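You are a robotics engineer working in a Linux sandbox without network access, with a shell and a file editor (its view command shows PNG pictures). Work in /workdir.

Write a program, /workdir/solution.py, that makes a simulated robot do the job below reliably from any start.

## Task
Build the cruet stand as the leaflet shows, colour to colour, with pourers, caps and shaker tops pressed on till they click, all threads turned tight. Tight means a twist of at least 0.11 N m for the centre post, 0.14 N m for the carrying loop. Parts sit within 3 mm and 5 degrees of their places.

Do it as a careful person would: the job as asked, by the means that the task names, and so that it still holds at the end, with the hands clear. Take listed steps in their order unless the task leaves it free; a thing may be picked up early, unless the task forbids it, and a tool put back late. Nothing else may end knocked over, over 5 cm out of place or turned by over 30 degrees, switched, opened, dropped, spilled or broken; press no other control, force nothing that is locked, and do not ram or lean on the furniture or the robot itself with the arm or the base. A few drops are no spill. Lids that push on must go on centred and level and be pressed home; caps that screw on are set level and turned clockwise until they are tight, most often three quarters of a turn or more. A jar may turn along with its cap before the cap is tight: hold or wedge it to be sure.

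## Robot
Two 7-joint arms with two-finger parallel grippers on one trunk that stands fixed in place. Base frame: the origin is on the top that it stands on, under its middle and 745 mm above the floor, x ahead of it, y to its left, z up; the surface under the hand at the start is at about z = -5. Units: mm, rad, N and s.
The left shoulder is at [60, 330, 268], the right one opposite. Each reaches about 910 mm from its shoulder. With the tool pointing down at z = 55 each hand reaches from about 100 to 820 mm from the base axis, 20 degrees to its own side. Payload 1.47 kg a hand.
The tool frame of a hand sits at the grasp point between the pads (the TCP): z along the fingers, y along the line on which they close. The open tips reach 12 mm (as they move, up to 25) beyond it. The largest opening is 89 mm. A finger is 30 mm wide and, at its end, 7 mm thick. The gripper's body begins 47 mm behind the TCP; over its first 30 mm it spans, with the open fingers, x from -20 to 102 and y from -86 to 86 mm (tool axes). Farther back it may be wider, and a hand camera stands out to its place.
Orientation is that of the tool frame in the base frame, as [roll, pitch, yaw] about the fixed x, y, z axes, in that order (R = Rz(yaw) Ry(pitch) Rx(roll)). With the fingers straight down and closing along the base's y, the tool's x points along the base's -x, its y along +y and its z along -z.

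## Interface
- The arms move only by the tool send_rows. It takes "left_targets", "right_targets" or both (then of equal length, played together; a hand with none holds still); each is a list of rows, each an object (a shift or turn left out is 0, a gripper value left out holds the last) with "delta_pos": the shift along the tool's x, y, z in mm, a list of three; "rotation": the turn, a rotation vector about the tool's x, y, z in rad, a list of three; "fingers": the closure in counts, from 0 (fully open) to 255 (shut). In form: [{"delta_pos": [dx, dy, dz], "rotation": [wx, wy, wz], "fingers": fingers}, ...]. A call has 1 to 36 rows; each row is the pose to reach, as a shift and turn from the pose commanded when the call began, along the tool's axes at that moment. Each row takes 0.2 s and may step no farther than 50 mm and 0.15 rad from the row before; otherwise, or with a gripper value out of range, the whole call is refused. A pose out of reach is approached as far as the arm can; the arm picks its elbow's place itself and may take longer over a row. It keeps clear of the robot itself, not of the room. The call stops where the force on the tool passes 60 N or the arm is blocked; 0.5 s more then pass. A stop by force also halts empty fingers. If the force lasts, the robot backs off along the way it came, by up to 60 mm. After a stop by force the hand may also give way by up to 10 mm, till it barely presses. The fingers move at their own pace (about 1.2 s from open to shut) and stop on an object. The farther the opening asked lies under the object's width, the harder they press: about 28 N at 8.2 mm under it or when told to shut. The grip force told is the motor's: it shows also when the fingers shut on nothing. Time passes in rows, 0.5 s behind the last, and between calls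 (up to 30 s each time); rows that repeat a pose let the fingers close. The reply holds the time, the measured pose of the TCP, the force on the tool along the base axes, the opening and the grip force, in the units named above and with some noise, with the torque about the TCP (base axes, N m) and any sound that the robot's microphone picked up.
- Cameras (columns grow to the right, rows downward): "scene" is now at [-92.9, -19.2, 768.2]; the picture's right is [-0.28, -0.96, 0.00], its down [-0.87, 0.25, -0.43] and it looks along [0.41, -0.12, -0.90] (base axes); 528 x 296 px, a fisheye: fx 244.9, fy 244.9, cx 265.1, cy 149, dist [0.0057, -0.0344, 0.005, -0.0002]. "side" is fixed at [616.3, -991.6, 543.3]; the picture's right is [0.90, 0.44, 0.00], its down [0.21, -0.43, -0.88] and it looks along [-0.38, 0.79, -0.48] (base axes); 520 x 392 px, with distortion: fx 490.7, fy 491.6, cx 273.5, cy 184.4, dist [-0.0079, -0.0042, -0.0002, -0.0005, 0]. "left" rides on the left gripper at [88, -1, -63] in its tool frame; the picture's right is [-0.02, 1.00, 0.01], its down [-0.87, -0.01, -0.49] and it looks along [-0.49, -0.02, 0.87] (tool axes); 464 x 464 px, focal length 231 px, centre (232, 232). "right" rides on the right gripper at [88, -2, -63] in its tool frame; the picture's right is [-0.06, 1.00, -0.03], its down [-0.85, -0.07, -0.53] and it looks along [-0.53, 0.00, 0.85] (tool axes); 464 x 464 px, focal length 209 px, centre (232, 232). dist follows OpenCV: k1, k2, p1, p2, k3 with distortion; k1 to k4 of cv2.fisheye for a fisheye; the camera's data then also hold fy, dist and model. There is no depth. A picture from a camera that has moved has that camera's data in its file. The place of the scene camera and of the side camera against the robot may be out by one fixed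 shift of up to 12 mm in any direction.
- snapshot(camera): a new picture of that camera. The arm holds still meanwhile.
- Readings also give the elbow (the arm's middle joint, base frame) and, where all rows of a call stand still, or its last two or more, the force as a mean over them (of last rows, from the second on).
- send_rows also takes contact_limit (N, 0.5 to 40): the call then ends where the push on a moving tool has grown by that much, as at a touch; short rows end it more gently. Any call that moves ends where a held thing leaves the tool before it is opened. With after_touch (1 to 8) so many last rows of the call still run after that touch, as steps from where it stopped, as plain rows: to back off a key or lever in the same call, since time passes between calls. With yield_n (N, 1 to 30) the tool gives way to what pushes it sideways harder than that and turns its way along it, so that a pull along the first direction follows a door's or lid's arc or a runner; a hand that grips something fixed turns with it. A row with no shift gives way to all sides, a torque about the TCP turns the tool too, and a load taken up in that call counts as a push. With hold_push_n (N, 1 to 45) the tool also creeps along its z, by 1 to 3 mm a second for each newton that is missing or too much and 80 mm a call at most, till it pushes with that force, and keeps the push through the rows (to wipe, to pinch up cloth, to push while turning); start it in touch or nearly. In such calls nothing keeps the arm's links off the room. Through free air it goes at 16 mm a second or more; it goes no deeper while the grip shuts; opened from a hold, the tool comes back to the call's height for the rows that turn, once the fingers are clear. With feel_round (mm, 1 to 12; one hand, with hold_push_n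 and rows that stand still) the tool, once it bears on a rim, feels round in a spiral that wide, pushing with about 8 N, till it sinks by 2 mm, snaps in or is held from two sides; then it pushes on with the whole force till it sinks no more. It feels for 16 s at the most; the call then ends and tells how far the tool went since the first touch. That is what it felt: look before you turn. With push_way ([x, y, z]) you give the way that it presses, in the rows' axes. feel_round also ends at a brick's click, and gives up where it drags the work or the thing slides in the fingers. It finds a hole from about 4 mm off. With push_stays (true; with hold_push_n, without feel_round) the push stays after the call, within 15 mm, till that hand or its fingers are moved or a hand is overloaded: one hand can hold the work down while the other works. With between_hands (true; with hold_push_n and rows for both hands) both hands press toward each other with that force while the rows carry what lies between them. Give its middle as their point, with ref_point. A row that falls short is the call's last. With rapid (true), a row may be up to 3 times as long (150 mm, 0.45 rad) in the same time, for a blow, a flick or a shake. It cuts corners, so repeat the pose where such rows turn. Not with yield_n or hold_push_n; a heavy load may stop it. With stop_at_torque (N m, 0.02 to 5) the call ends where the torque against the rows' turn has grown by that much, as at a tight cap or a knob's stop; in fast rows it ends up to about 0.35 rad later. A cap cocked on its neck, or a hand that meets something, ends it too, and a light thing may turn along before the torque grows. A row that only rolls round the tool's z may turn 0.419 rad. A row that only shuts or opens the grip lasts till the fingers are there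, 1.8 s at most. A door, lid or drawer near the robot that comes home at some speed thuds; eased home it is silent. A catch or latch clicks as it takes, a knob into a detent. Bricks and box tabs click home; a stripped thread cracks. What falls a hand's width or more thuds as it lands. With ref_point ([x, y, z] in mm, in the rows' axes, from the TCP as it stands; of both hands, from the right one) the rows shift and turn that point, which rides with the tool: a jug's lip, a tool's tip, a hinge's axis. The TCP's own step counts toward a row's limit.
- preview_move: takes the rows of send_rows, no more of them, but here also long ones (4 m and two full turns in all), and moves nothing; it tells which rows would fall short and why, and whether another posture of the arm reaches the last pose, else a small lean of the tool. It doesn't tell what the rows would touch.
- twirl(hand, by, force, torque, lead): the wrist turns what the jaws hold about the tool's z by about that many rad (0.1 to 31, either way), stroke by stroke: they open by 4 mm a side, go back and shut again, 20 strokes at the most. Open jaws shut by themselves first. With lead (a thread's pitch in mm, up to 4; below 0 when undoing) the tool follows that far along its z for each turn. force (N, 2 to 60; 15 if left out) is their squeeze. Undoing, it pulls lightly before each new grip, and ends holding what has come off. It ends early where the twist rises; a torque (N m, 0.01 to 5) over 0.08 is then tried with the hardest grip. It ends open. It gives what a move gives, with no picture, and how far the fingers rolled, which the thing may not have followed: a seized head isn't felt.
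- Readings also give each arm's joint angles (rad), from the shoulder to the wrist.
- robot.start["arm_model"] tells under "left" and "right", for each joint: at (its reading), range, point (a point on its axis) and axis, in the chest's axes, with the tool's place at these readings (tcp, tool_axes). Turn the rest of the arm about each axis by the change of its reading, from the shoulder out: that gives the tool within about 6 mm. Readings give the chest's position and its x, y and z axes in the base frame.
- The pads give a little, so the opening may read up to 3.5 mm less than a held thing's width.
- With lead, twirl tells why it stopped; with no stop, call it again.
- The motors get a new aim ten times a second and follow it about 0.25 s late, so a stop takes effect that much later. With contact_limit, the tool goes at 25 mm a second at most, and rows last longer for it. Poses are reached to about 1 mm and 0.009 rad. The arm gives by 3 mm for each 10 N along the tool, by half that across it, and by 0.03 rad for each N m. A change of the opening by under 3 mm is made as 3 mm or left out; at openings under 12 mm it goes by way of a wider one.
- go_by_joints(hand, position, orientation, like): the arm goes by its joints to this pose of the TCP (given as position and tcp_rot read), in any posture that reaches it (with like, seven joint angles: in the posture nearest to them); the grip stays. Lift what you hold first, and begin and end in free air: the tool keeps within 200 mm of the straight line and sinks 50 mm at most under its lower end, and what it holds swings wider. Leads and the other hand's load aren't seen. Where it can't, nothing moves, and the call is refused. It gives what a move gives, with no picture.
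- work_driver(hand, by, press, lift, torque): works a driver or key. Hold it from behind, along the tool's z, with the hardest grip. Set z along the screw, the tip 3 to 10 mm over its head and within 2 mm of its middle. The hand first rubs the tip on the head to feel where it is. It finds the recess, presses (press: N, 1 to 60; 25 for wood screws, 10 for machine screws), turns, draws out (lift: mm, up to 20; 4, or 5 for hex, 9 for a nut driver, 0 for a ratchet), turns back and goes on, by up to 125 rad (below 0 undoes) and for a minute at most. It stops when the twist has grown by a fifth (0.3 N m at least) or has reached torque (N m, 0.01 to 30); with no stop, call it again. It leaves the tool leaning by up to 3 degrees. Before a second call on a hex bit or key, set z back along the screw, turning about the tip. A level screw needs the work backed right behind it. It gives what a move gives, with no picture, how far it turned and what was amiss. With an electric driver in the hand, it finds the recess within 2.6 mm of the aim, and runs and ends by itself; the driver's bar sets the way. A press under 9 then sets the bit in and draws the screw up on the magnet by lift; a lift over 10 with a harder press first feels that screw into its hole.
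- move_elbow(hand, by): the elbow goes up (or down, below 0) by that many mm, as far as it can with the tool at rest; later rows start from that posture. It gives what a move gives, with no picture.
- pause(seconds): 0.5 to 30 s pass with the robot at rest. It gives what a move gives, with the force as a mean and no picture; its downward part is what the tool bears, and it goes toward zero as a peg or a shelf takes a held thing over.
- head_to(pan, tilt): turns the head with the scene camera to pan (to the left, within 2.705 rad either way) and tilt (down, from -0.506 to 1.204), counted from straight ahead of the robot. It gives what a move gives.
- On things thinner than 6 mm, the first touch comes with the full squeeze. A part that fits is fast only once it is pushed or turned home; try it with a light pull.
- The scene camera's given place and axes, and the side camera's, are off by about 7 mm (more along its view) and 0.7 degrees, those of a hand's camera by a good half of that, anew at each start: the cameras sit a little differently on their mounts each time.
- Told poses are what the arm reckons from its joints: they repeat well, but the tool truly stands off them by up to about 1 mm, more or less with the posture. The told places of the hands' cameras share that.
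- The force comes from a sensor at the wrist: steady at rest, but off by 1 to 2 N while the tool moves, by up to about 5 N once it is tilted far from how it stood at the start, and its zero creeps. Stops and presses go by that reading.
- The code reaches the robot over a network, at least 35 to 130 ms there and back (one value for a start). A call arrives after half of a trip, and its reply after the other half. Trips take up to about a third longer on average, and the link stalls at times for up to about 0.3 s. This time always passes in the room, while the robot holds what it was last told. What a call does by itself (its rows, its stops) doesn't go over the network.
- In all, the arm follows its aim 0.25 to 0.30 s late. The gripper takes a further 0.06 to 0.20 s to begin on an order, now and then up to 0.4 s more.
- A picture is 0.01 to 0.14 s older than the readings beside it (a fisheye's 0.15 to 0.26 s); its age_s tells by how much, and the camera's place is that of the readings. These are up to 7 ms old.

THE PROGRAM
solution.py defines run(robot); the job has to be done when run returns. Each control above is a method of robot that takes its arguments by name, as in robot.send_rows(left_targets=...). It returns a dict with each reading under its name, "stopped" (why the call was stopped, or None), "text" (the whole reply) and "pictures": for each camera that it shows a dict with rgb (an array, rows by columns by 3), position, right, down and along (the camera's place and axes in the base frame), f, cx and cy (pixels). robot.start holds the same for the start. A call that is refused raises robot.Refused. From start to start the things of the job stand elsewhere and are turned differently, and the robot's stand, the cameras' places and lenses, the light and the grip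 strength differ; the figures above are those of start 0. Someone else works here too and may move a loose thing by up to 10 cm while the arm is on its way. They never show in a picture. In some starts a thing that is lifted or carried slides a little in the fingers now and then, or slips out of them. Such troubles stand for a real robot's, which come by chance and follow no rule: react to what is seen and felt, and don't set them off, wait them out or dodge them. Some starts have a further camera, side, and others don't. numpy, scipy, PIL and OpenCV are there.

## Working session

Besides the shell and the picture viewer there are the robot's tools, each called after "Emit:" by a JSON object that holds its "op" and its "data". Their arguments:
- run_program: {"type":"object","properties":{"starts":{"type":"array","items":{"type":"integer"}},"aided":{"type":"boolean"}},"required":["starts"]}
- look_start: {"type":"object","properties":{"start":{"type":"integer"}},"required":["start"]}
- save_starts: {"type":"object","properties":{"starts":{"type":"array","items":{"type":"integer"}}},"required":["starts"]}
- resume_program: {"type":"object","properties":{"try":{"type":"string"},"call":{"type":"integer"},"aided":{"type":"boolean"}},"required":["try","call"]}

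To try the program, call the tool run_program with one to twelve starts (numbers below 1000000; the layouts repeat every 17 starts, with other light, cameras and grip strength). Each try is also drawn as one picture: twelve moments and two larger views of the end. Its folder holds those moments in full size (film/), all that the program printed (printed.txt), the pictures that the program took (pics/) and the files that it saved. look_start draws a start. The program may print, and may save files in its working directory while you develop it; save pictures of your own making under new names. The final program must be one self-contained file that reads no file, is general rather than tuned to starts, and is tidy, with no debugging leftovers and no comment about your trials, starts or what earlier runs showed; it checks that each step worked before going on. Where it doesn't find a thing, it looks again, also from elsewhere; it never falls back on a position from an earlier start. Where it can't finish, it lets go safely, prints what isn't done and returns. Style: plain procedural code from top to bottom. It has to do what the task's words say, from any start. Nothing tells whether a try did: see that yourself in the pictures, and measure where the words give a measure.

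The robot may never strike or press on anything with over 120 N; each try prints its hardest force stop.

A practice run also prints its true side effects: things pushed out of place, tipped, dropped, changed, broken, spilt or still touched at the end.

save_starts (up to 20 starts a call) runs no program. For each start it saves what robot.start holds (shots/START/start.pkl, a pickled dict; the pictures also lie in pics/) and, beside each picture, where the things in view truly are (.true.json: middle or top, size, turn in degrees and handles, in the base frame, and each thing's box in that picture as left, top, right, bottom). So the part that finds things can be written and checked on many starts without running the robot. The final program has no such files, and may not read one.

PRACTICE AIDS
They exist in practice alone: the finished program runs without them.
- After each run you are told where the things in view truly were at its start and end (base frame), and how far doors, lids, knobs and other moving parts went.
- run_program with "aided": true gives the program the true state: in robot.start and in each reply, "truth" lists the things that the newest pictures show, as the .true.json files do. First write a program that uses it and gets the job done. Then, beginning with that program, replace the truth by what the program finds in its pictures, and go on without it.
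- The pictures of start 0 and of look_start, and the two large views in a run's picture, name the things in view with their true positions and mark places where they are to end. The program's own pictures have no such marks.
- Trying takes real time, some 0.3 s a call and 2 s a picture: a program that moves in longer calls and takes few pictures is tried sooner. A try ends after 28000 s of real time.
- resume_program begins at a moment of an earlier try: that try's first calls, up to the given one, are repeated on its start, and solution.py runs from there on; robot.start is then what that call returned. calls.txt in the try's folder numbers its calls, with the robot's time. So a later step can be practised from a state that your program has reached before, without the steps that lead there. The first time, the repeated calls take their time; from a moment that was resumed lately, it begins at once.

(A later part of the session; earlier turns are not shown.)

Emit:
{"op": "run_program", "data": {"starts": [117,122,140,141,142,143,144,145,146,147,148,149], "aided": true}}

```text
start 117: the program ran to its end; ended at 1418 s after 892 calls; force stops 0; side effects: none; picture: runs/038_start117/film.png
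truly, at the start (base frame, mm): ring plate middle [538.0, 243.0, 18.0], turned 10.0 degrees; wooden sleeve middle [462.0, -256.0, 51.0], turned -86.0 degrees; soy cruet middle [451.0, -450.0, 58.0], turned 118.0 degrees; vinegar cruet middle [326.0, -244.0, 58.0], turned -50.0 degrees; chilli cruet middle [354.0, -392.0, 58.0], turned 122.0 degrees; sesame cruet middle [359.0, 342.0, 58.0], turned -18.0 degrees; pepper shaker middle [301.0, -454.0, 46.0], turned -4.0 degrees; spice shaker middle [389.0, 269.0, 46.0], turned 39.0 degrees; centre post middle [375.0, 40.0, 78.0], turned -92.0 degrees; carrying loop middle [503.0, -111.0, 16.0], turned 142.0 degrees; black pourer middle [226.0, -475.0, 19.0], turned 163.0 degrees; black spout cap middle [226.0, 224.0, 16.0], turned 139.0 degrees; blue pourer middle [139.0, -149.0, 11.0], turned 95.0 degrees; blue spout cap middle [165.0, -413.0, 16.0], turned 162.0 degrees; red pourer middle [104.0, -406.0, 11.0], turned -62.0 degrees; red spout cap middle [203.0, 316.0, 16.0], turned -142.0 degrees
truly, at the end (base frame, mm): ring plate middle [310.0, -80.0, 59.0], turned -94.0 degrees; wooden sleeve middle [311.0, -80.0, 109.0], turned -96.0 degrees; soy cruet middle [315.0, -21.0, 70.0], turned 144.0 degrees; vinegar cruet middle [364.0, -55.0, 70.0], turned -23.0 degrees; chilli cruet middle [360.0, -115.0, 70.0], turned 132.0 degrees; sesame cruet middle [305.0, -140.0, 70.0], turned -37.0 degrees; pepper shaker middle [257.0, -107.0, 58.0], turned -38.0 degrees; spice shaker middle [260.0, -47.0, 58.0], turned -85.0 degrees; centre post middle [310.0, -80.0, 90.0], turned -96.0 degrees; carrying loop middle [310.0, -80.0, 182.0], turned -159.0 degrees; black pourer middle [315.0, -21.0, 129.0], turned 98.0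 degrees; black spout cap middle [315.0, -21.0, 142.0], turned -5.0 degrees; blue pourer middle [364.0, -55.0, 129.0], turned 56.0 degrees; blue spout cap middle [364.0, -55.0, 142.0], turned 94.0 degrees; red pourer middle [360.0, -115.0, 129.0], turned -23.0 degrees; red spout cap middle [360.0, -115.0, 142.0], turned -178.0 degrees
The cruet stand is built.

start 122: the program ran to its end; ended at 1577 s after 988 calls; force stops 0; side effects: none; picture: runs/038_start122/film.png
truly, at the start (base frame, mm): ring plate middle [474.0, 206.0, 13.0], turned 107.0 degrees; wooden sleeve middle [506.0, -308.0, 45.0], turned -116.0 degrees; soy cruet middle [474.0, -396.0, 52.0], turned 168.0 degrees; vinegar cruet middle [444.0, -317.0, 52.0], turned -55.0 degrees; chilli cruet middle [527.0, -450.0, 52.0], turned 155.0 degrees; sesame cruet middle [374.0, -480.0, 52.0], turned -166.0 degrees; pepper shaker middle [336.0, 268.0, 40.0], turned -106.0 degrees; spice shaker middle [332.0, 163.0, 40.0], turned 153.0 degrees; centre post middle [387.0, 6.0, 72.0], turned 39.0 degrees; carrying loop middle [530.0, -170.0, 10.0], turned -163.0 degrees; black pourer middle [166.0, -441.0, 5.0], turned 58.0 degrees; black spout cap middle [195.0, 214.0, 10.0], turned 28.0 degrees; blue pourer middle [151.0, 52.0, 7.0], turned 164.0 degrees; blue spout cap middle [82.0, -427.0, 2.0], turned 151.0 degrees; red pourer middle [263.0, -543.0, 13.0], turned -178.0 degrees; red spout cap middle [135.0, 309.0, 2.0], turned -2.0 degrees
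truly, at the end (base frame, mm): ring plate middle [331.0, -121.0, 53.0], turned 92.0 degrees; wooden sleeve middle [331.0, -121.0, 103.0], turned -122.0 degrees; soy cruet middle [327.0, -60.0, 64.0], turned -55.0 degrees; vinegar cruet middle [382.0, -87.0, 64.0], turned -8.0 degrees; chilli cruet middle [384.0, -148.0, 64.0], turned 157.0 degrees; sesame cruet middle [335.0, -180.0, 64.0], turned 137.0 degrees; pepper shaker middle [281.0, -152.0, 52.0], turned 153.0 degrees; spice shaker middle [276.0, -93.0, 52.0], turned -84.0 degrees; centre post middle [331.0, -120.0, 84.0], turned 43.0 degrees; carrying loop middle [331.0, -120.0, 176.0], turned -147.0 degrees; black pourer middle [327.0, -60.0, 123.0], turned -135.0 degrees; black spout cap middle [327.0, -60.0, 136.0], turned 92.0 degrees; blue pourer middle [382.0, -87.0, 123.0], turned 150.0 degrees; blue spout cap middle [382.0, -87.0, 136.0], turned 52.0 degrees; red pourer middle [384.0, -148.0, 123.0], turned -30.0 degrees; red spout cap middle [384.0, -148.0, 136.0], turned -139.0 degrees
The cruet stand is built.

start 140: the program ran to its end; ended at 1445 s after 908 calls; force stops 0; side effects: none; picture: runs/038_start140/film.png
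truly, at the start (base frame, mm): ring plate middle [505.0, 198.0, 13.0], turned -100.0 degrees; wooden sleeve middle [512.0, -247.0, 47.0], turned 76.0 degrees; soy cruet middle [519.0, -426.0, 54.0], turned 120.0 degrees; vinegar cruet middle [370.0, 258.0, 54.0], turned -82.0 degrees; chilli cruet middle [319.0, 117.0, 54.0], turned 40.0 degrees; sesame cruet middle [521.0, -606.0, 54.0], turned -12.0 degrees; pepper shaker middle [520.0, -324.0, 42.0], turned 175.0 degrees; spice shaker middle [445.0, -602.0, 42.0], turned -179.0 degrees; centre post middle [379.0, -24.0, 74.0], turned -117.0 degrees; carrying loop middle [493.0, -126.0, 12.0], turned 34.0 degrees; black pourer middle [133.0, -470.0, 7.0], turned 131.0 degrees; black spout cap middle [95.0, 111.0, 4.0], turned -32.0 degrees; blue pourer middle [146.0, -46.0, 7.0], turned 101.0 degrees; blue spout cap middle [195.0, -578.0, 12.0], turned 101.0 degrees; red pourer middle [205.0, -526.0, 15.0], turned 61.0 degrees; red spout cap middle [88.0, 225.0, 4.0], turned -96.0 degrees
truly, at the end (base frame, mm): ring plate middle [319.0, -156.0, 55.0], turned -91.0 degrees; wooden sleeve middle [317.0, -156.0, 105.0], turned 89.0 degrees; soy cruet middle [319.0, -94.0, 66.0], turned -105.0 degrees; vinegar cruet middle [371.0, -127.0, 66.0], turned -83.0 degrees; chilli cruet middle [370.0, -187.0, 66.0], turned 84.0 degrees; sesame cruet middle [318.0, -216.0, 66.0], turned -57.0 degrees; pepper shaker middle [265.0, -185.0, 54.0], turned -68.0 degrees; spice shaker middle [267.0, -126.0, 54.0], turned 75.0 degrees; centre post middle [318.0, -156.0, 86.0], turned -103.0 degrees; carrying loop middle [318.0, -156.0, 178.0], turned -21.0 degrees; black pourer middle [319.0, -94.0, 125.0], turned 105.0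 degrees; black spout cap middle [319.0, -94.0, 138.0], turned 50.0 degrees; blue pourer middle [371.0, -127.0, 125.0], turned 44.0 degrees; blue spout cap middle [371.0, -127.0, 138.0], turned 58.0 degrees; red pourer middle [370.0, -187.0, 125.0], turned -5.0 degrees; red spout cap middle [370.0, -187.0, 138.0], turned 33.0 degrees
The cruet stand is built.

start 141: the program ran to its end; ended at 1355 s after 858 calls; force stops 0; side effects: none; picture: runs/038_start141/film.png
truly, at the start (base frame, mm): ring plate middle [521.0, 523.0, 8.0], turned 145.0 degrees; wooden sleeve middle [524.0, 183.0, 43.0], turned -19.0 degrees; soy cruet middle [463.0, -35.0, 49.0], turned -61.0 degrees; vinegar cruet middle [397.0, 595.0, 49.0], turned -64.0 degrees; chilli cruet middle [356.0, -241.0, 49.0], turned -68.0 degrees; sesame cruet middle [457.0, -287.0, 49.0], turned 74.0 degrees; pepper shaker middle [354.0, 541.0, 37.0], turned -158.0 degrees; spice shaker middle [540.0, -237.0, 37.0], turned -15.0 degrees; centre post middle [397.0, 324.0, 70.0], turned -78.0 degrees; carrying loop middle [504.0, 235.0, 7.0], turned -106.0 degrees; black pourer middle [313.0, 334.0, 11.0], turned 64.0 degrees; black spout cap middle [202.0, -172.0, 8.0], turned -144.0 degrees; blue pourer middle [203.0, -231.0, 11.0], turned 162.0 degrees; blue spout cap middle [284.0, 495.0, 8.0], turned -144.0 degrees; red pourer middle [57.0, -109.0, 3.0], turned -145.0 degrees; red spout cap middle [135.0, 468.0, 0.0], turned 77.0 degrees
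truly, at the end (base frame, mm): ring plate middle [352.0, 158.0, 50.0], turned 87.0 degrees; wooden sleeve middle [351.0, 158.0, 101.0], turned -69.0 degrees; soy cruet middle [356.0, 217.0, 61.0], turned 128.0 degrees; vinegar cruet middle [406.0, 183.0, 61.0], turned -54.0 degrees; chilli cruet middle [402.0, 124.0, 61.0], turned -176.0 degrees; sesame cruet middle [348.0, 98.0, 61.0], turned -5.0 degrees; pepper shaker middle [298.0, 131.0, 49.0], turned -117.0 degrees; spice shaker middle [303.0, 191.0, 49.0], turned -110.0 degrees; centre post middle [352.0, 158.0, 82.0], turned -112.0 degrees; carrying loop middle [352.0, 158.0, 174.0], turned -22.0 degrees; black pourer middle [356.0, 217.0, 121.0], turned 85.0 degrees; black spout cap middle [356.0, 217.0, 134.0], turned 47.0 degrees; blue pourer middle [406.0, 183.0, 121.0], turned -59.0 degrees; blue spout cap middle [406.0, 183.0, 134.0], turned 71.0 degrees; red pourer middle [402.0, 124.0, 121.0], turned -9.0 degrees; red spout cap middle [402.0, 124.0, 134.0], turned -79.0 degrees
The cruet stand is built.

start 142: the program ran to its end; ended at 1261 s after 824 calls; force stops 0; side effects: none; picture: runs/038_start142/film.png
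truly, at the start (base frame, mm): ring plate middle [462.0, 125.0, 16.0], turned 65.0 degrees; wooden sleeve middle [460.0, -274.0, 47.0], turned -74.0 degrees; soy cruet middle [479.0, -551.0, 53.0], turned -125.0 degrees; vinegar cruet middle [328.0, -394.0, 53.0], turned -117.0 degrees; chilli cruet middle [498.0, -384.0, 53.0], turned -54.0 degrees; sesame cruet middle [423.0, -312.0, 53.0], turned 159.0 degrees; pepper shaker middle [345.0, 305.0, 41.0], turned 2.0 degrees; spice shaker middle [418.0, 245.0, 41.0], turned -36.0 degrees; centre post middle [378.0, -20.0, 74.0], turned -65.0 degrees; carrying loop middle [518.0, -130.0, 11.0], turned -14.0 degrees; black pourer middle [279.0, -516.0, 15.0], turned -127.0 degrees; black spout cap middle [199.0, 233.0, 12.0], turned 4.0 degrees; blue pourer middle [279.0, 41.0, 15.0], turned 142.0 degrees; blue spout cap middle [147.0, -412.0, 4.0], turned -70.0 degrees; red pourer middle [258.0, 98.0, 15.0], turned -65.0 degrees; red spout cap middle [267.0, 233.0, 12.0], turned -36.0 degrees
truly, at the end (base frame, mm): ring plate middle [327.0, -138.0, 54.0], turned 31.0 degrees; wooden sleeve middle [326.0, -138.0, 105.0], turned 1.0 degrees; soy cruet middle [327.0, -77.0, 65.0], turned -125.0 degrees; vinegar cruet middle [379.0, -109.0, 65.0], turned 3.0 degrees; chilli cruet middle [378.0, -167.0, 65.0], turned -129.0 degrees; sesame cruet middle [326.0, -199.0, 65.0], turned -22.0 degrees; pepper shaker middle [276.0, -168.0, 53.0], turned -103.0 degrees; spice shaker middle [275.0, -108.0, 53.0], turned -156.0 degrees; centre post middle [327.0, -138.0, 86.0], turned -53.0 degrees; carrying loop middle [327.0, -138.0, 178.0], turned -155.0 degrees; black pourer middle [327.0, -77.0, 125.0], turned 117.0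 degrees; black spout cap middle [327.0, -77.0, 138.0], turned 121.0 degrees; blue pourer middle [379.0, -109.0, 125.0], turned 56.0 degrees; blue spout cap middle [379.0, -109.0, 138.0], turned 75.0 degrees; red pourer middle [378.0, -167.0, 125.0], turned -54.0 degrees; red spout cap middle [378.0, -167.0, 138.0], turned -5.0 degrees
The cruet stand is built.

start 143: the program ran to its end; ended at 1455 s after 936 calls; force stops 0; side effects: none; picture: runs/038_start143/film.png
truly, at the start (base frame, mm): ring plate middle [459.0, 323.0, 16.0], turned 24.0 degrees; wooden sleeve middle [354.0, -163.0, 46.0], turned 74.0 degrees; soy cruet middle [421.0, -167.0, 53.0], turned 15.0 degrees; vinegar cruet middle [442.0, 460.0, 53.0], turned 101.0 degrees; chilli cruet middle [500.0, -262.0, 53.0], turned -66.0 degrees; sesame cruet middle [332.0, 348.0, 53.0], turned -50.0 degrees; pepper shaker middle [349.0, -357.0, 41.0], turned 137.0 degrees; spice shaker middle [388.0, -232.0, 41.0], turned 63.0 degrees; centre post middle [353.0, 189.0, 73.0], turned -173.0 degrees; carrying loop middle [460.0, 118.0, 11.0], turned -79.0 degrees; black pourer middle [189.0, -326.0, 14.0], turned -131.0 degrees; black spout cap middle [253.0, 406.0, 11.0], turned -98.0 degrees; blue pourer middle [87.0, 223.0, 6.0], turned 74.0 degrees; blue spout cap middle [101.0, -215.0, 3.0], turned -90.0 degrees; red pourer middle [210.0, -392.0, 14.0], turned -150.0 degrees; red spout cap middle [211.0, 386.0, 11.0], turned 112.0 degrees
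truly, at the end (base frame, mm): ring plate middle [317.0, 36.0, 54.0], turned -34.0 degrees; wooden sleeve middle [318.0, 36.0, 104.0], turned 149.0 degrees; soy cruet middle [321.0, 96.0, 65.0], turned 71.0 degrees; vinegar cruet middle [371.0, 63.0, 65.0], turned 99.0 degrees; chilli cruet middle [367.0, 4.0, 65.0], turned -100.0 degrees; sesame cruet middle [314.0, -24.0, 65.0], turned -158.0 degrees; pepper shaker middle [264.0, 10.0, 53.0], turned -2.0 degrees; spice shaker middle [267.0, 70.0, 53.0], turned -121.0 degrees; centre post middle [317.0, 36.0, 85.0], turned 170.0 degrees; carrying loop middle [317.0, 36.0, 177.0], turned -88.0 degrees; black pourer middle [321.0, 96.0, 124.0], turned -16.0 degrees; black spout cap middle [321.0, 96.0, 137.0], turned 46.0 degrees; blue pourer middle [371.0, 63.0, 124.0], turned 72.0 degrees; blue spout cap middle [371.0, 63.0, 137.0], turned 27.0 degrees; red pourer middle [367.0, 4.0, 124.0], turned -45.0 degrees; red spout cap middle [367.0, 4.0, 137.0], turned -94.0 degrees
The cruet stand is built.

start 144: the program ran to its end; ended at 1551 s after 990 calls; force stops 0; side effects: none; picture: runs/038_start144/film.png
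truly, at the start (base frame, mm): ring plate middle [448.0, 137.0, 21.0], turned -117.0 degrees; wooden sleeve middle [443.0, -79.0, 53.0], turned -69.0 degrees; soy cruet middle [363.0, -499.0, 59.0], turned -80.0 degrees; vinegar cruet middle [332.0, -568.0, 59.0], turned 10.0 degrees; chilli cruet middle [281.0, 105.0, 59.0], turned 94.0 degrees; sesame cruet middle [419.0, -623.0, 59.0], turned -41.0 degrees; pepper shaker middle [332.0, 222.0, 47.0], turned 150.0 degrees; spice shaker middle [399.0, -367.0, 47.0], turned -73.0 degrees; centre post middle [315.0, -62.0, 79.0], turned -119.0 degrees; carrying loop middle [304.0, -382.0, 17.0], turned 139.0 degrees; black pourer middle [159.0, -18.0, 20.0], turned 43.0 degrees; black spout cap middle [121.0, 206.0, 17.0], turned -18.0 degrees; blue pourer middle [248.0, -610.0, 20.0], turned 96.0 degrees; blue spout cap middle [182.0, -414.0, 17.0], turned 162.0 degrees; red pourer middle [233.0, -550.0, 20.0], turned -40.0 degrees; red spout cap middle [77.0, 72.0, 9.0], turned 13.0 degrees
truly, at the end (base frame, mm): ring plate middle [273.0, -182.0, 60.0], turned 92.0 degrees; wooden sleeve middle [273.0, -183.0, 111.0], turned -79.0 degrees; soy cruet middle [270.0, -123.0, 71.0], turned 12.0 degrees; vinegar cruet middle [323.0, -151.0, 71.0], turned 116.0 degrees; chilli cruet middle [326.0, -211.0, 71.0], turned 170.0 degrees; sesame cruet middle [275.0, -243.0, 71.0], turned -159.0 degrees; pepper shaker middle [222.0, -213.0, 59.0], turned 166.0 degrees; spice shaker middle [220.0, -154.0, 59.0], turned 81.0 degrees; centre post middle [273.0, -182.0, 92.0], turned 154.0 degrees; carrying loop middle [273.0, -182.0, 184.0], turned -175.0 degrees; black pourer middle [270.0, -123.0, 131.0], turned 58.0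 degrees; black spout cap middle [270.0, -123.0, 144.0], turned 13.0 degrees; blue pourer middle [323.0, -151.0, 131.0], turned 87.0 degrees; blue spout cap middle [323.0, -151.0, 144.0], turned 1.0 degrees; red pourer middle [326.0, -211.0, 131.0], turned -69.0 degrees; red spout cap middle [326.0, -211.0, 144.0], turned 17.0 degrees
The cruet stand is built.

start 145: the program ran to its end; ended at 1672 s after 1128 calls; force stops 0; side effects: none; picture: runs/038_start145/film.png
truly, at the start (base frame, mm): ring plate middle [425.0, 105.0, 19.0], turned -53.0 degrees; wooden sleeve middle [334.0, -312.0, 50.0], turned 48.0 degrees; soy cruet middle [414.0, -572.0, 56.0], turned -60.0 degrees; vinegar cruet middle [374.0, -416.0, 56.0], turned -46.0 degrees; chilli cruet middle [296.0, -336.0, 56.0], turned -118.0 degrees; sesame cruet middle [351.0, 223.0, 56.0], turned -142.0 degrees; pepper shaker middle [248.0, -545.0, 44.0], turned 88.0 degrees; spice shaker middle [414.0, 280.0, 44.0], turned -19.0 degrees; centre post middle [365.0, -7.0, 76.0], turned 9.0 degrees; carrying loop middle [394.0, -307.0, 14.0], turned -166.0 degrees; black pourer middle [121.0, -567.0, 17.0], turned -92.0 degrees; black spout cap middle [253.0, 264.0, 14.0], turned -176.0 degrees; blue pourer middle [124.0, -94.0, 9.0], turned 117.0 degrees; blue spout cap middle [144.0, -448.0, 14.0], turned -34.0 degrees; red pourer middle [175.0, -390.0, 17.0], turned 86.0 degrees; red spout cap middle [188.0, 283.0, 14.0], turned 68.0 degrees
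truly, at the end (base frame, mm): ring plate middle [288.0, -145.0, 57.0], turned -94.0 degrees; wooden sleeve middle [288.0, -145.0, 108.0], turned 30.0 degrees; soy cruet middle [294.0, -86.0, 68.0], turned -5.0 degrees; vinegar cruet middle [343.0, -120.0, 68.0], turned 22.0 degrees; chilli cruet middle [337.0, -180.0, 68.0], turned -107.0 degrees; sesame cruet middle [284.0, -205.0, 68.0], turned 139.0 degrees; pepper shaker middle [233.0, -172.0, 56.0], turned -6.0 degrees; spice shaker middle [240.0, -112.0, 56.0], turned 172.0 degrees; centre post middle [288.0, -145.0, 88.0], turned -8.0 degrees; carrying loop middle [288.0, -145.0, 181.0], turned -93.0 degrees; black pourer middle [294.0, -86.0, 127.0], turned -76.0 degrees; black spout cap middle [294.0, -86.0, 141.0], turned 54.0 degrees; blue pourer middle [343.0, -120.0, 127.0], turned 40.0 degrees; blue spout cap middle [343.0, -120.0, 141.0], turned 86.0 degrees; red pourer middle [337.0, -180.0, 127.0], turned 22.0 degrees; red spout cap middle [337.0, -180.0, 141.0], turned -15.0 degrees
The cruet stand is built.

start 146: the program ran to its end; ended at 2468 s after 1138 calls; force stops 0; side effects: none; picture: runs/038_start146/film.png
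truly, at the start (base frame, mm): ring plate middle [449.0, 75.0, 17.0], turned 111.0 degrees; wooden sleeve middle [508.0, -188.0, 48.0], turned -56.0 degrees; soy cruet middle [380.0, -565.0, 54.0], turned -11.0 degrees; vinegar cruet middle [564.0, -589.0, 54.0], turned 141.0 degrees; chilli cruet middle [321.0, 174.0, 54.0], turned -93.0 degrees; sesame cruet middle [668.0, -427.0, 15.0], turned -82.0 degrees; pepper shaker middle [461.0, -378.0, 42.0], turned 100.0 degrees; spice shaker middle [439.0, 239.0, 42.0], turned 138.0 degrees; centre post middle [384.0, -31.0, 74.0], turned 97.0 degrees; carrying loop middle [348.0, -375.0, 12.0], turned 39.0 degrees; black pourer middle [216.0, 5.0, 15.0], turned 156.0 degrees; black spout cap middle [208.0, 124.0, 12.0], turned -179.0 degrees; blue pourer middle [241.0, -453.0, 15.0], turned 80.0 degrees; blue spout cap middle [260.0, 93.0, 12.0], turned 129.0 degrees; red pourer middle [242.0, -605.0, 15.0], turned -34.0 degrees; red spout cap middle [312.0, -561.0, 12.0], turned 162.0 degrees
truly, at the end (base frame, mm): ring plate middle [488.0, -45.0, 55.0], turned 49.0 degrees; wooden sleeve middle [487.0, -44.0, 106.0], turned -79.0 degrees; soy cruet middle [469.0, 11.0, 66.0], turned 114.0 degrees; vinegar cruet middle [528.0, 0.0, 66.0], turned 159.0 degrees; chilli cruet middle [335.0, 200.0, 54.0], turned -95.0 degrees; sesame cruet middle [508.0, -101.0, 66.0], turned 47.0 degrees; pepper shaker middle [449.0, -90.0, 54.0], turned -17.0 degrees; spice shaker middle [428.0, -33.0, 54.0], turned 66.0 degrees; centre post middle [488.0, -45.0, 87.0], turned 71.0 degrees; carrying loop middle [488.0, -45.0, 179.0], turned 29.0 degrees; black pourer middle [469.0, 11.0, 126.0], turned -178.0 degrees; black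 spout cap middle [469.0, 11.0, 139.0], turned -136.0 degrees; blue pourer middle [528.0, 0.0, 126.0], turned 106.0 degrees; blue spout cap middle [528.0, 0.0, 139.0], turned 49.0 degrees; red pourer middle [253.0, -585.0, 15.0], turned 9.0 degrees; red spout cap middle [330.0, -522.0, 12.0], turned 64.0 degrees
Not done: red cruet, red pourer, red cap

start 147: the program ran to its end; ended at 1634 s after 1039 calls; force stops 0; side effects: none; picture: runs/038_start147/film.png
truly, at the start (base frame, mm): ring plate middle [494.0, 268.0, 16.0], turned 124.0 degrees; wooden sleeve middle [489.0, -122.0, 47.0], turned 66.0 degrees; soy cruet middle [492.0, -366.0, 53.0], turned -55.0 degrees; vinegar cruet middle [537.0, -285.0, 53.0], turned -60.0 degrees; chilli cruet middle [406.0, 473.0, 53.0], turned 114.0 degrees; sesame cruet middle [302.0, -161.0, 53.0], turned -19.0 degrees; pepper shaker middle [417.0, -308.0, 41.0], turned 140.0 degrees; spice shaker middle [464.0, 433.0, 41.0], turned 103.0 degrees; centre post middle [400.0, 181.0, 74.0], turned -122.0 degrees; carrying loop middle [444.0, -185.0, 11.0], turned -171.0 degrees; black pourer middle [219.0, -173.0, 15.0], turned -105.0 degrees; black spout cap middle [229.0, 453.0, 6.0], turned 169.0 degrees; blue pourer middle [189.0, 195.0, 7.0], turned -112.0 degrees; blue spout cap middle [184.0, -341.0, 12.0], turned 125.0 degrees; red pourer middle [369.0, 370.0, 15.0], turned -167.0 degrees; red spout cap middle [199.0, 364.0, 3.0], turned 60.0 degrees
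truly, at the end (base frame, mm): ring plate middle [343.0, 36.0, 54.0], turned 83.0 degrees; wooden sleeve middle [342.0, 35.0, 105.0], turned 135.0 degrees; soy cruet middle [351.0, 96.0, 65.0], turned -2.0 degrees; vinegar cruet middle [399.0, 58.0, 65.0], turned -160.0 degrees; chilli cruet middle [391.0, 1.0, 65.0], turned 35.0 degrees; sesame cruet middle [336.0, -24.0, 65.0], turned -57.0 degrees; pepper shaker middle [288.0, 12.0, 53.0], turned -77.0 degrees; spice shaker middle [294.0, 71.0, 53.0], turned 17.0 degrees; centre post middle [343.0, 35.0, 86.0], turned -129.0 degrees; carrying loop middle [343.0, 35.0, 178.0], turned -142.0 degrees; black pourer middle [351.0, 96.0, 125.0], turned -23.0 degrees; black spout cap middle [351.0, 96.0, 138.0], turned -60.0 degrees; blue pourer middle [399.0, 58.0, 125.0], turned -69.0 degrees; blue spout cap middle [399.0, 58.0, 138.0], turned -69.0 degrees; red pourer middle [391.0, 1.0, 125.0], turned -90.0 degrees; red spout cap middle [391.0, 1.0, 138.0], turned 161.0 degrees
The cruet stand is built.

start 148: the program ran to its end; ended at 1528 s after 968 calls; force stops 0; side effects: none; picture: runs/038_start148/film.png
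truly, at the start (base frame, mm): ring plate middle [457.0, 140.0, 14.0], turned -156.0 degrees; wooden sleeve middle [480.0, -91.0, 45.0], turned -35.0 degrees; soy cruet middle [362.0, 393.0, 12.0], turned 5.0 degrees; vinegar cruet middle [663.0, -431.0, 12.0], turned 94.0 degrees; chilli cruet middle [435.0, 251.0, 51.0], turned -126.0 degrees; sesame cruet middle [488.0, -565.0, 51.0], turned -158.0 degrees; pepper shaker middle [538.0, -323.0, 39.0], turned -154.0 degrees; spice shaker middle [491.0, -470.0, 39.0], turned -3.0 degrees; centre post middle [371.0, 30.0, 72.0], turned 153.0 degrees; carrying loop middle [508.0, -251.0, 9.0], turned 16.0 degrees; black pourer middle [116.0, -515.0, 5.0], turned -64.0 degrees; black spout cap middle [117.0, 169.0, 2.0], turned -76.0 degrees; blue pourer middle [119.0, 23.0, 5.0], turned -73.0 degrees; blue spout cap middle [332.0, -448.0, 10.0], turned -11.0 degrees; red pourer middle [167.0, -581.0, 5.0], turned 166.0 degrees; red spout cap middle [211.0, 189.0, 10.0], turned -50.0 degrees
truly, at the end (base frame, mm): ring plate middle [337.0, -133.0, 52.0], turned -146.0 degrees; wooden sleeve middle [337.0, -133.0, 103.0], turned -34.0 degrees; soy cruet middle [333.0, -72.0, 63.0], turned 149.0 degrees; vinegar cruet middle [386.0, -100.0, 63.0], turned 31.0 degrees; chilli cruet middle [392.0, -158.0, 63.0], turned -62.0 degrees; sesame cruet middle [342.0, -192.0, 63.0], turned 149.0 degrees; pepper shaker middle [286.0, -165.0, 51.0], turned 60.0 degrees; spice shaker middle [284.0, -106.0, 51.0], turned 84.0 degrees; centre post middle [337.0, -132.0, 84.0], turned 142.0 degrees; carrying loop middle [337.0, -132.0, 176.0], turned -165.0 degrees; black pourer middle [333.0, -72.0, 123.0], turned 67.0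 degrees; black spout cap middle [333.0, -72.0, 136.0], turned 48.0 degrees; blue pourer middle [386.0, -100.0, 123.0], turned -38.0 degrees; blue spout cap middle [386.0, -100.0, 136.0], turned -41.0 degrees; red pourer middle [392.0, -158.0, 123.0], turned -56.0 degrees; red spout cap middle [392.0, -158.0, 136.0], turned -63.0 degrees
The cruet stand is built.

start 149: the program ran to its end; ended at 2401 s after 1586 calls; force stops 0; side effects: none; picture: runs/038_start149/film.png
truly, at the start (base frame, mm): ring plate middle [442.0, 616.0, 12.0], turned -41.0 degrees; wooden sleeve middle [524.0, 105.0, 44.0], turned -11.0 degrees; soy cruet middle [304.0, 564.0, 50.0], turned -2.0 degrees; vinegar cruet middle [442.0, 101.0, 50.0], turned 89.0 degrees; chilli cruet middle [455.0, 43.0, 50.0], turned -142.0 degrees; sesame cruet middle [507.0, -149.0, 50.0], turned 136.0 degrees; pepper shaker middle [335.0, 44.0, 38.0], turned 61.0 degrees; spice shaker middle [281.0, 708.0, 38.0], turned -162.0 degrees; centre post middle [340.0, 449.0, 71.0], turned 104.0 degrees; carrying loop middle [498.0, 379.0, 8.0], turned 72.0 degrees; black pourer middle [256.0, -165.0, 12.0], turned -158.0 degrees; black spout cap middle [99.0, 565.0, 1.0], turned -172.0 degrees; blue pourer middle [173.0, 453.0, 12.0], turned 93.0 degrees; blue spout cap middle [166.0, -87.0, 1.0], turned -53.0 degrees; red pourer middle [230.0, 27.0, 12.0], turned 136.0 degrees; red spout cap middle [33.0, 567.0, 1.0], turned -86.0 degrees
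truly, at the end (base frame, mm): ring plate middle [310.0, 278.0, 51.0], turned 155.0 degrees; wooden sleeve middle [309.0, 278.0, 102.0], turned -48.0 degrees; soy cruet middle [305.0, 339.0, 62.0], turned 93.0 degrees; vinegar cruet middle [359.0, 312.0, 62.0], turned 64.0 degrees; chilli cruet middle [364.0, 254.0, 62.0], turned 150.0 degrees; sesame cruet middle [314.0, 218.0, 62.0], turned 65.0 degrees; pepper shaker middle [259.0, 244.0, 50.0], turned 49.0 degrees; spice shaker middle [255.0, 305.0, 50.0], turned 173.0 degrees; centre post middle [309.0, 279.0, 83.0], turned 19.0 degrees; carrying loop middle [309.0, 279.0, 175.0], turned -145.0 degrees; black pourer middle [305.0, 339.0, 122.0], turned 9.0 degrees; black spout cap middle [305.0, 339.0, 135.0], turned 34.0 degrees; blue pourer middle [359.0, 312.0, 122.0], turned 39.0 degrees; blue spout cap middle [359.0, 312.0, 135.0], turned 64.0 degrees; red pourer middle [364.0, 254.0, 122.0], turned -58.0 degrees; red spout cap middle [364.0, 254.0, 135.0], turned -21.0 degrees
The cruet stand is built.
```

```bash
cd /workdir; cd dev; ls; wc -l p*.py; ./ls1 038_start146
```

```text
bases.pkl
build.sh
c1.py
c2.py
c3.py
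c4.py
c5.py
c6.py
c7.py
c8.py
c9.py
cr.py
d1.py
d10.py
d11.py
d12.py
d13.py
d2.py
d3.py
d4.py
d5.py
d6.py
d7.py
d8.py
d9.py
devlog.py
devres.py
ds.py
e1.py
e10.py
e11.py
e12.py
e13.py
e14.py
e15.py
e16.py
e17.py
e18.py
e2.py
e3.py
e4.py
e5.py
e6.py
e7.py
e8.py
e9.py
ed.py
explib.py
fin.py
final.sh
g1.py
g2.py
g3.py
g4.py
g5.py
h1.py
h10.py
h2.py
h3.py
h4.py
h5.py
h6.py
h7.py
h8.py
h9.py
kin.py
l1.py
lg
lq
ls1
ls2
mont.py
names.py
ob.py
off.py
ov.py
p1_head.py
p2_arm.py
p3_eye.py
p4_shape.py
p5_parts.py
p6_survey.py
p7_grip.py
p8_job.py
p9_run.py
r1.py
r2.py
res.sh
s1.py
s2.py
s3.py
s4.py
s5.py
t1.py
t2.py
t3.py
t4.py
t5.py
truth.py
v1.py
vis.py
w1.py
w2.py
w3.py
x.py
   44 p1_head.py
  372 p2_arm.py
   77 p3_eye.py
  111 p4_shape.py
  264 p5_parts.py
  203 p6_survey.py
  376 p7_grip.py
  351 p8_job.py
  115 p9_run.py
 1913 total
# 038_start146

106 post 0: M0.48 <R,0,0.0,0.0,0.3,0.6> S0.41 H-1.5/0.41 H-1.5/0.49 p3 STOP(the torque grew by the amoun) t.06 t.12 t.09 t.13 t.53 I0.37 [-0.34 0.05 -0.28]
242 plate 0: M0.72 <L,0,0.0,0.0,0.9,3.4> S0.64 H0.0/0.51 H-0.5/0.59 p0 I0.4 [0.35 0.85 -0.1 ]
285 sleeve 0: M0.22 A M0.76 <R,0,0.0,0.0,0.4,2.0> S0.64 H0.0/0.65 H0.0/0.58 p1 I0.54 [-0.58 0.28 0.43]
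337 loop 0: M0.4 <R,-68,0.0,4.0,6.8,7.9> S0.36 {grip failed 37.7 14.53}
378 loop 1: M0.55 <R,-60,0.0,2.0,5.5,6.5> S0.45 H-3.0/0.44 H-1.0/0.51 {stud 5.9} p6 p4 STOP(the torque grew by the amoun) t.11 t.11 t.28 t.31 I0.4 [-0.81 -1.39 -1.33]
608 orange shaker 0: M0.42 <L,-20,0.0,0.0,0.3,1.8> S0.51 H0.0/0.49 H-1.5/0.46 p1 I0.53 [-0.28 -0.5 -2.44]
651 green shaker 0: M0.58 <R,-20,0.0,0.0,0.2,2.1> S0.54 H-0.5/0.48 H-1.0/0.49 p-1 I0.5 [-0.13 -0.87 -0.87]
695 black cruet 0: M0.16 A M0.48 <R,-20,0.0,0.0,0.2,0.8> S0.43 H0.5/0.61 H1.0/0.61 p1 I0.48 [0.98 0.32 1.61]
752 yellow cruet 0: M0.64 <R,-100,0.0,8.8,9.7,11.2> S0.53
786 yellow cruet 1: M0.55 <R,-30,0.0,0.3,2.0,3.3> S0.54 H3.5/0.62 H-2.0/0.47 p-1 I0.43 [-1.14 -0.05 -0.13]
840 blue cruet 0: M0.25 A M0.48 <R,-20,0.0,0.0,0.4,1.7> S0.48 H0.5/0.68 H1.0/0.58 p1 I0.45 [0.38 -0.36 0.61]
896 red cruet 0: M0.27 A M0.53 M0.06 M0.57 <L,60,0.0,2.1,2.9,4.8> S0.61
990 red cruet 1: M0.46 M0.06 M0.03
1045 red cruet 2: M0.49 M0.57 <L,-100,0.0,5.1,5.4,6.3> S0.69
1107 red cruet 3: M0.59 M0.05
1148 red cruet 4: M0.51 M0.04
1190 red cruet 5: M0.49 M0.1
1231 red cruet 0: M0.56 M0.06
1275 red cruet 1: M0.5 M0.04
1317 red cruet 2: M0.5 M0.05
1359 red cruet 3: M0.49 M0.05
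1401 red cruet 4: M0.54 M0.11
1445 red cruet 5: M0.51 M0.05
1486 black pourer 0: M0.15 A M0.56 <L,-20,0.0,0.0,0.9,1.7> S0.62 H-3.0/0.57 H-1.0/0.65 p1 *snap I0.4 [0.46 -0.67 -1.63]
1536 yellow pourer 0: M0.5 <R,-45,0.0,0.0,1.4,2.8> S0.5 H-0.5/0.36 H-1.5/0.48 p-1 *snap I0.63 [1.43 -0.45 -1.63]
1585 blue pourer 0: M0.03 A M0.48 M0.61 <R,-125,0.0,7.5,7.7,9.5> S0.66
1667 blue pourer 1: M0.55 <R,-60,1.6,6.1,14.9,17.6> S0.4
1697 blue pourer 2: M0.55 <R,-35,0.0,0.5,1.9,3.4> S0.51 H6.0/0.52 H-2.5/0.71 p-1 *snap I0.53 [0.83 -0.87 -0.41]
1744 black cap 0: M0.02 A M0.63 <R,90,0.0,4.1,6.3,8.6> S0.38 H-1.5/0.69 H1.5/0.56 *snap p-1 I0.57 [-0.51 -0.3 -1.59]
1820 yellow cap 0: M0.52 <R,-45,0.0,0.6,1.6,2.9> S0.73 H-3.5/0.53 H-2.5/0.7 *snap p-2 I0.55 [0.12 -0.48 -0.93]
1864 blue cap 0: M0.64 <L,-75,0.0,3.5,4.2,5.9> S0.69 H-1.0/0.67 H-1.0/0.68 *snap p-2 I0.62 [0.44 -0.15 -0.09]
1909 orange top 0: M0.62 <R,-20,0.0,1.1,1.5,2.7> S0.52 H-0.5/0.6 H-0.5/0.57 p3 *snap I0.66 [-0.69 2.3 -1.43]
1953 green top 0: M0.12 A M0.64 <R,-20,0.0,1.8,2.3,3.9> S0.45 H0.0/0.58 H0.5/0.48 p2 *snap I0.56 [0.74 0.5 -0.64]
2021 review: I0.54 [-0.5 -0.17 -1.29] I0.66 [1.11 -0.49 -1.02] I0.69 [1.92 -2.1 -1.57] I0.54 [1.68 -1.02 -1.34] I0.53 [1.43 -0.23 -2.06]
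2065 red cruet 0: M0.48
2072 red cruet 1: M0.48
2105 red cruet 2: M0.48
2138 red cruet 3: M0.48
2171 red cruet 4: M0.48
2204 red cruet 5: M0.47
2237 red cruet 0: M0.49
2270 red cruet 1: M0.48
2303 red cruet 2: M0.49
2336 red cruet 3: M0.48
2369 red cruet 4: M0.49
2402 red cruet 5: M0.49
```

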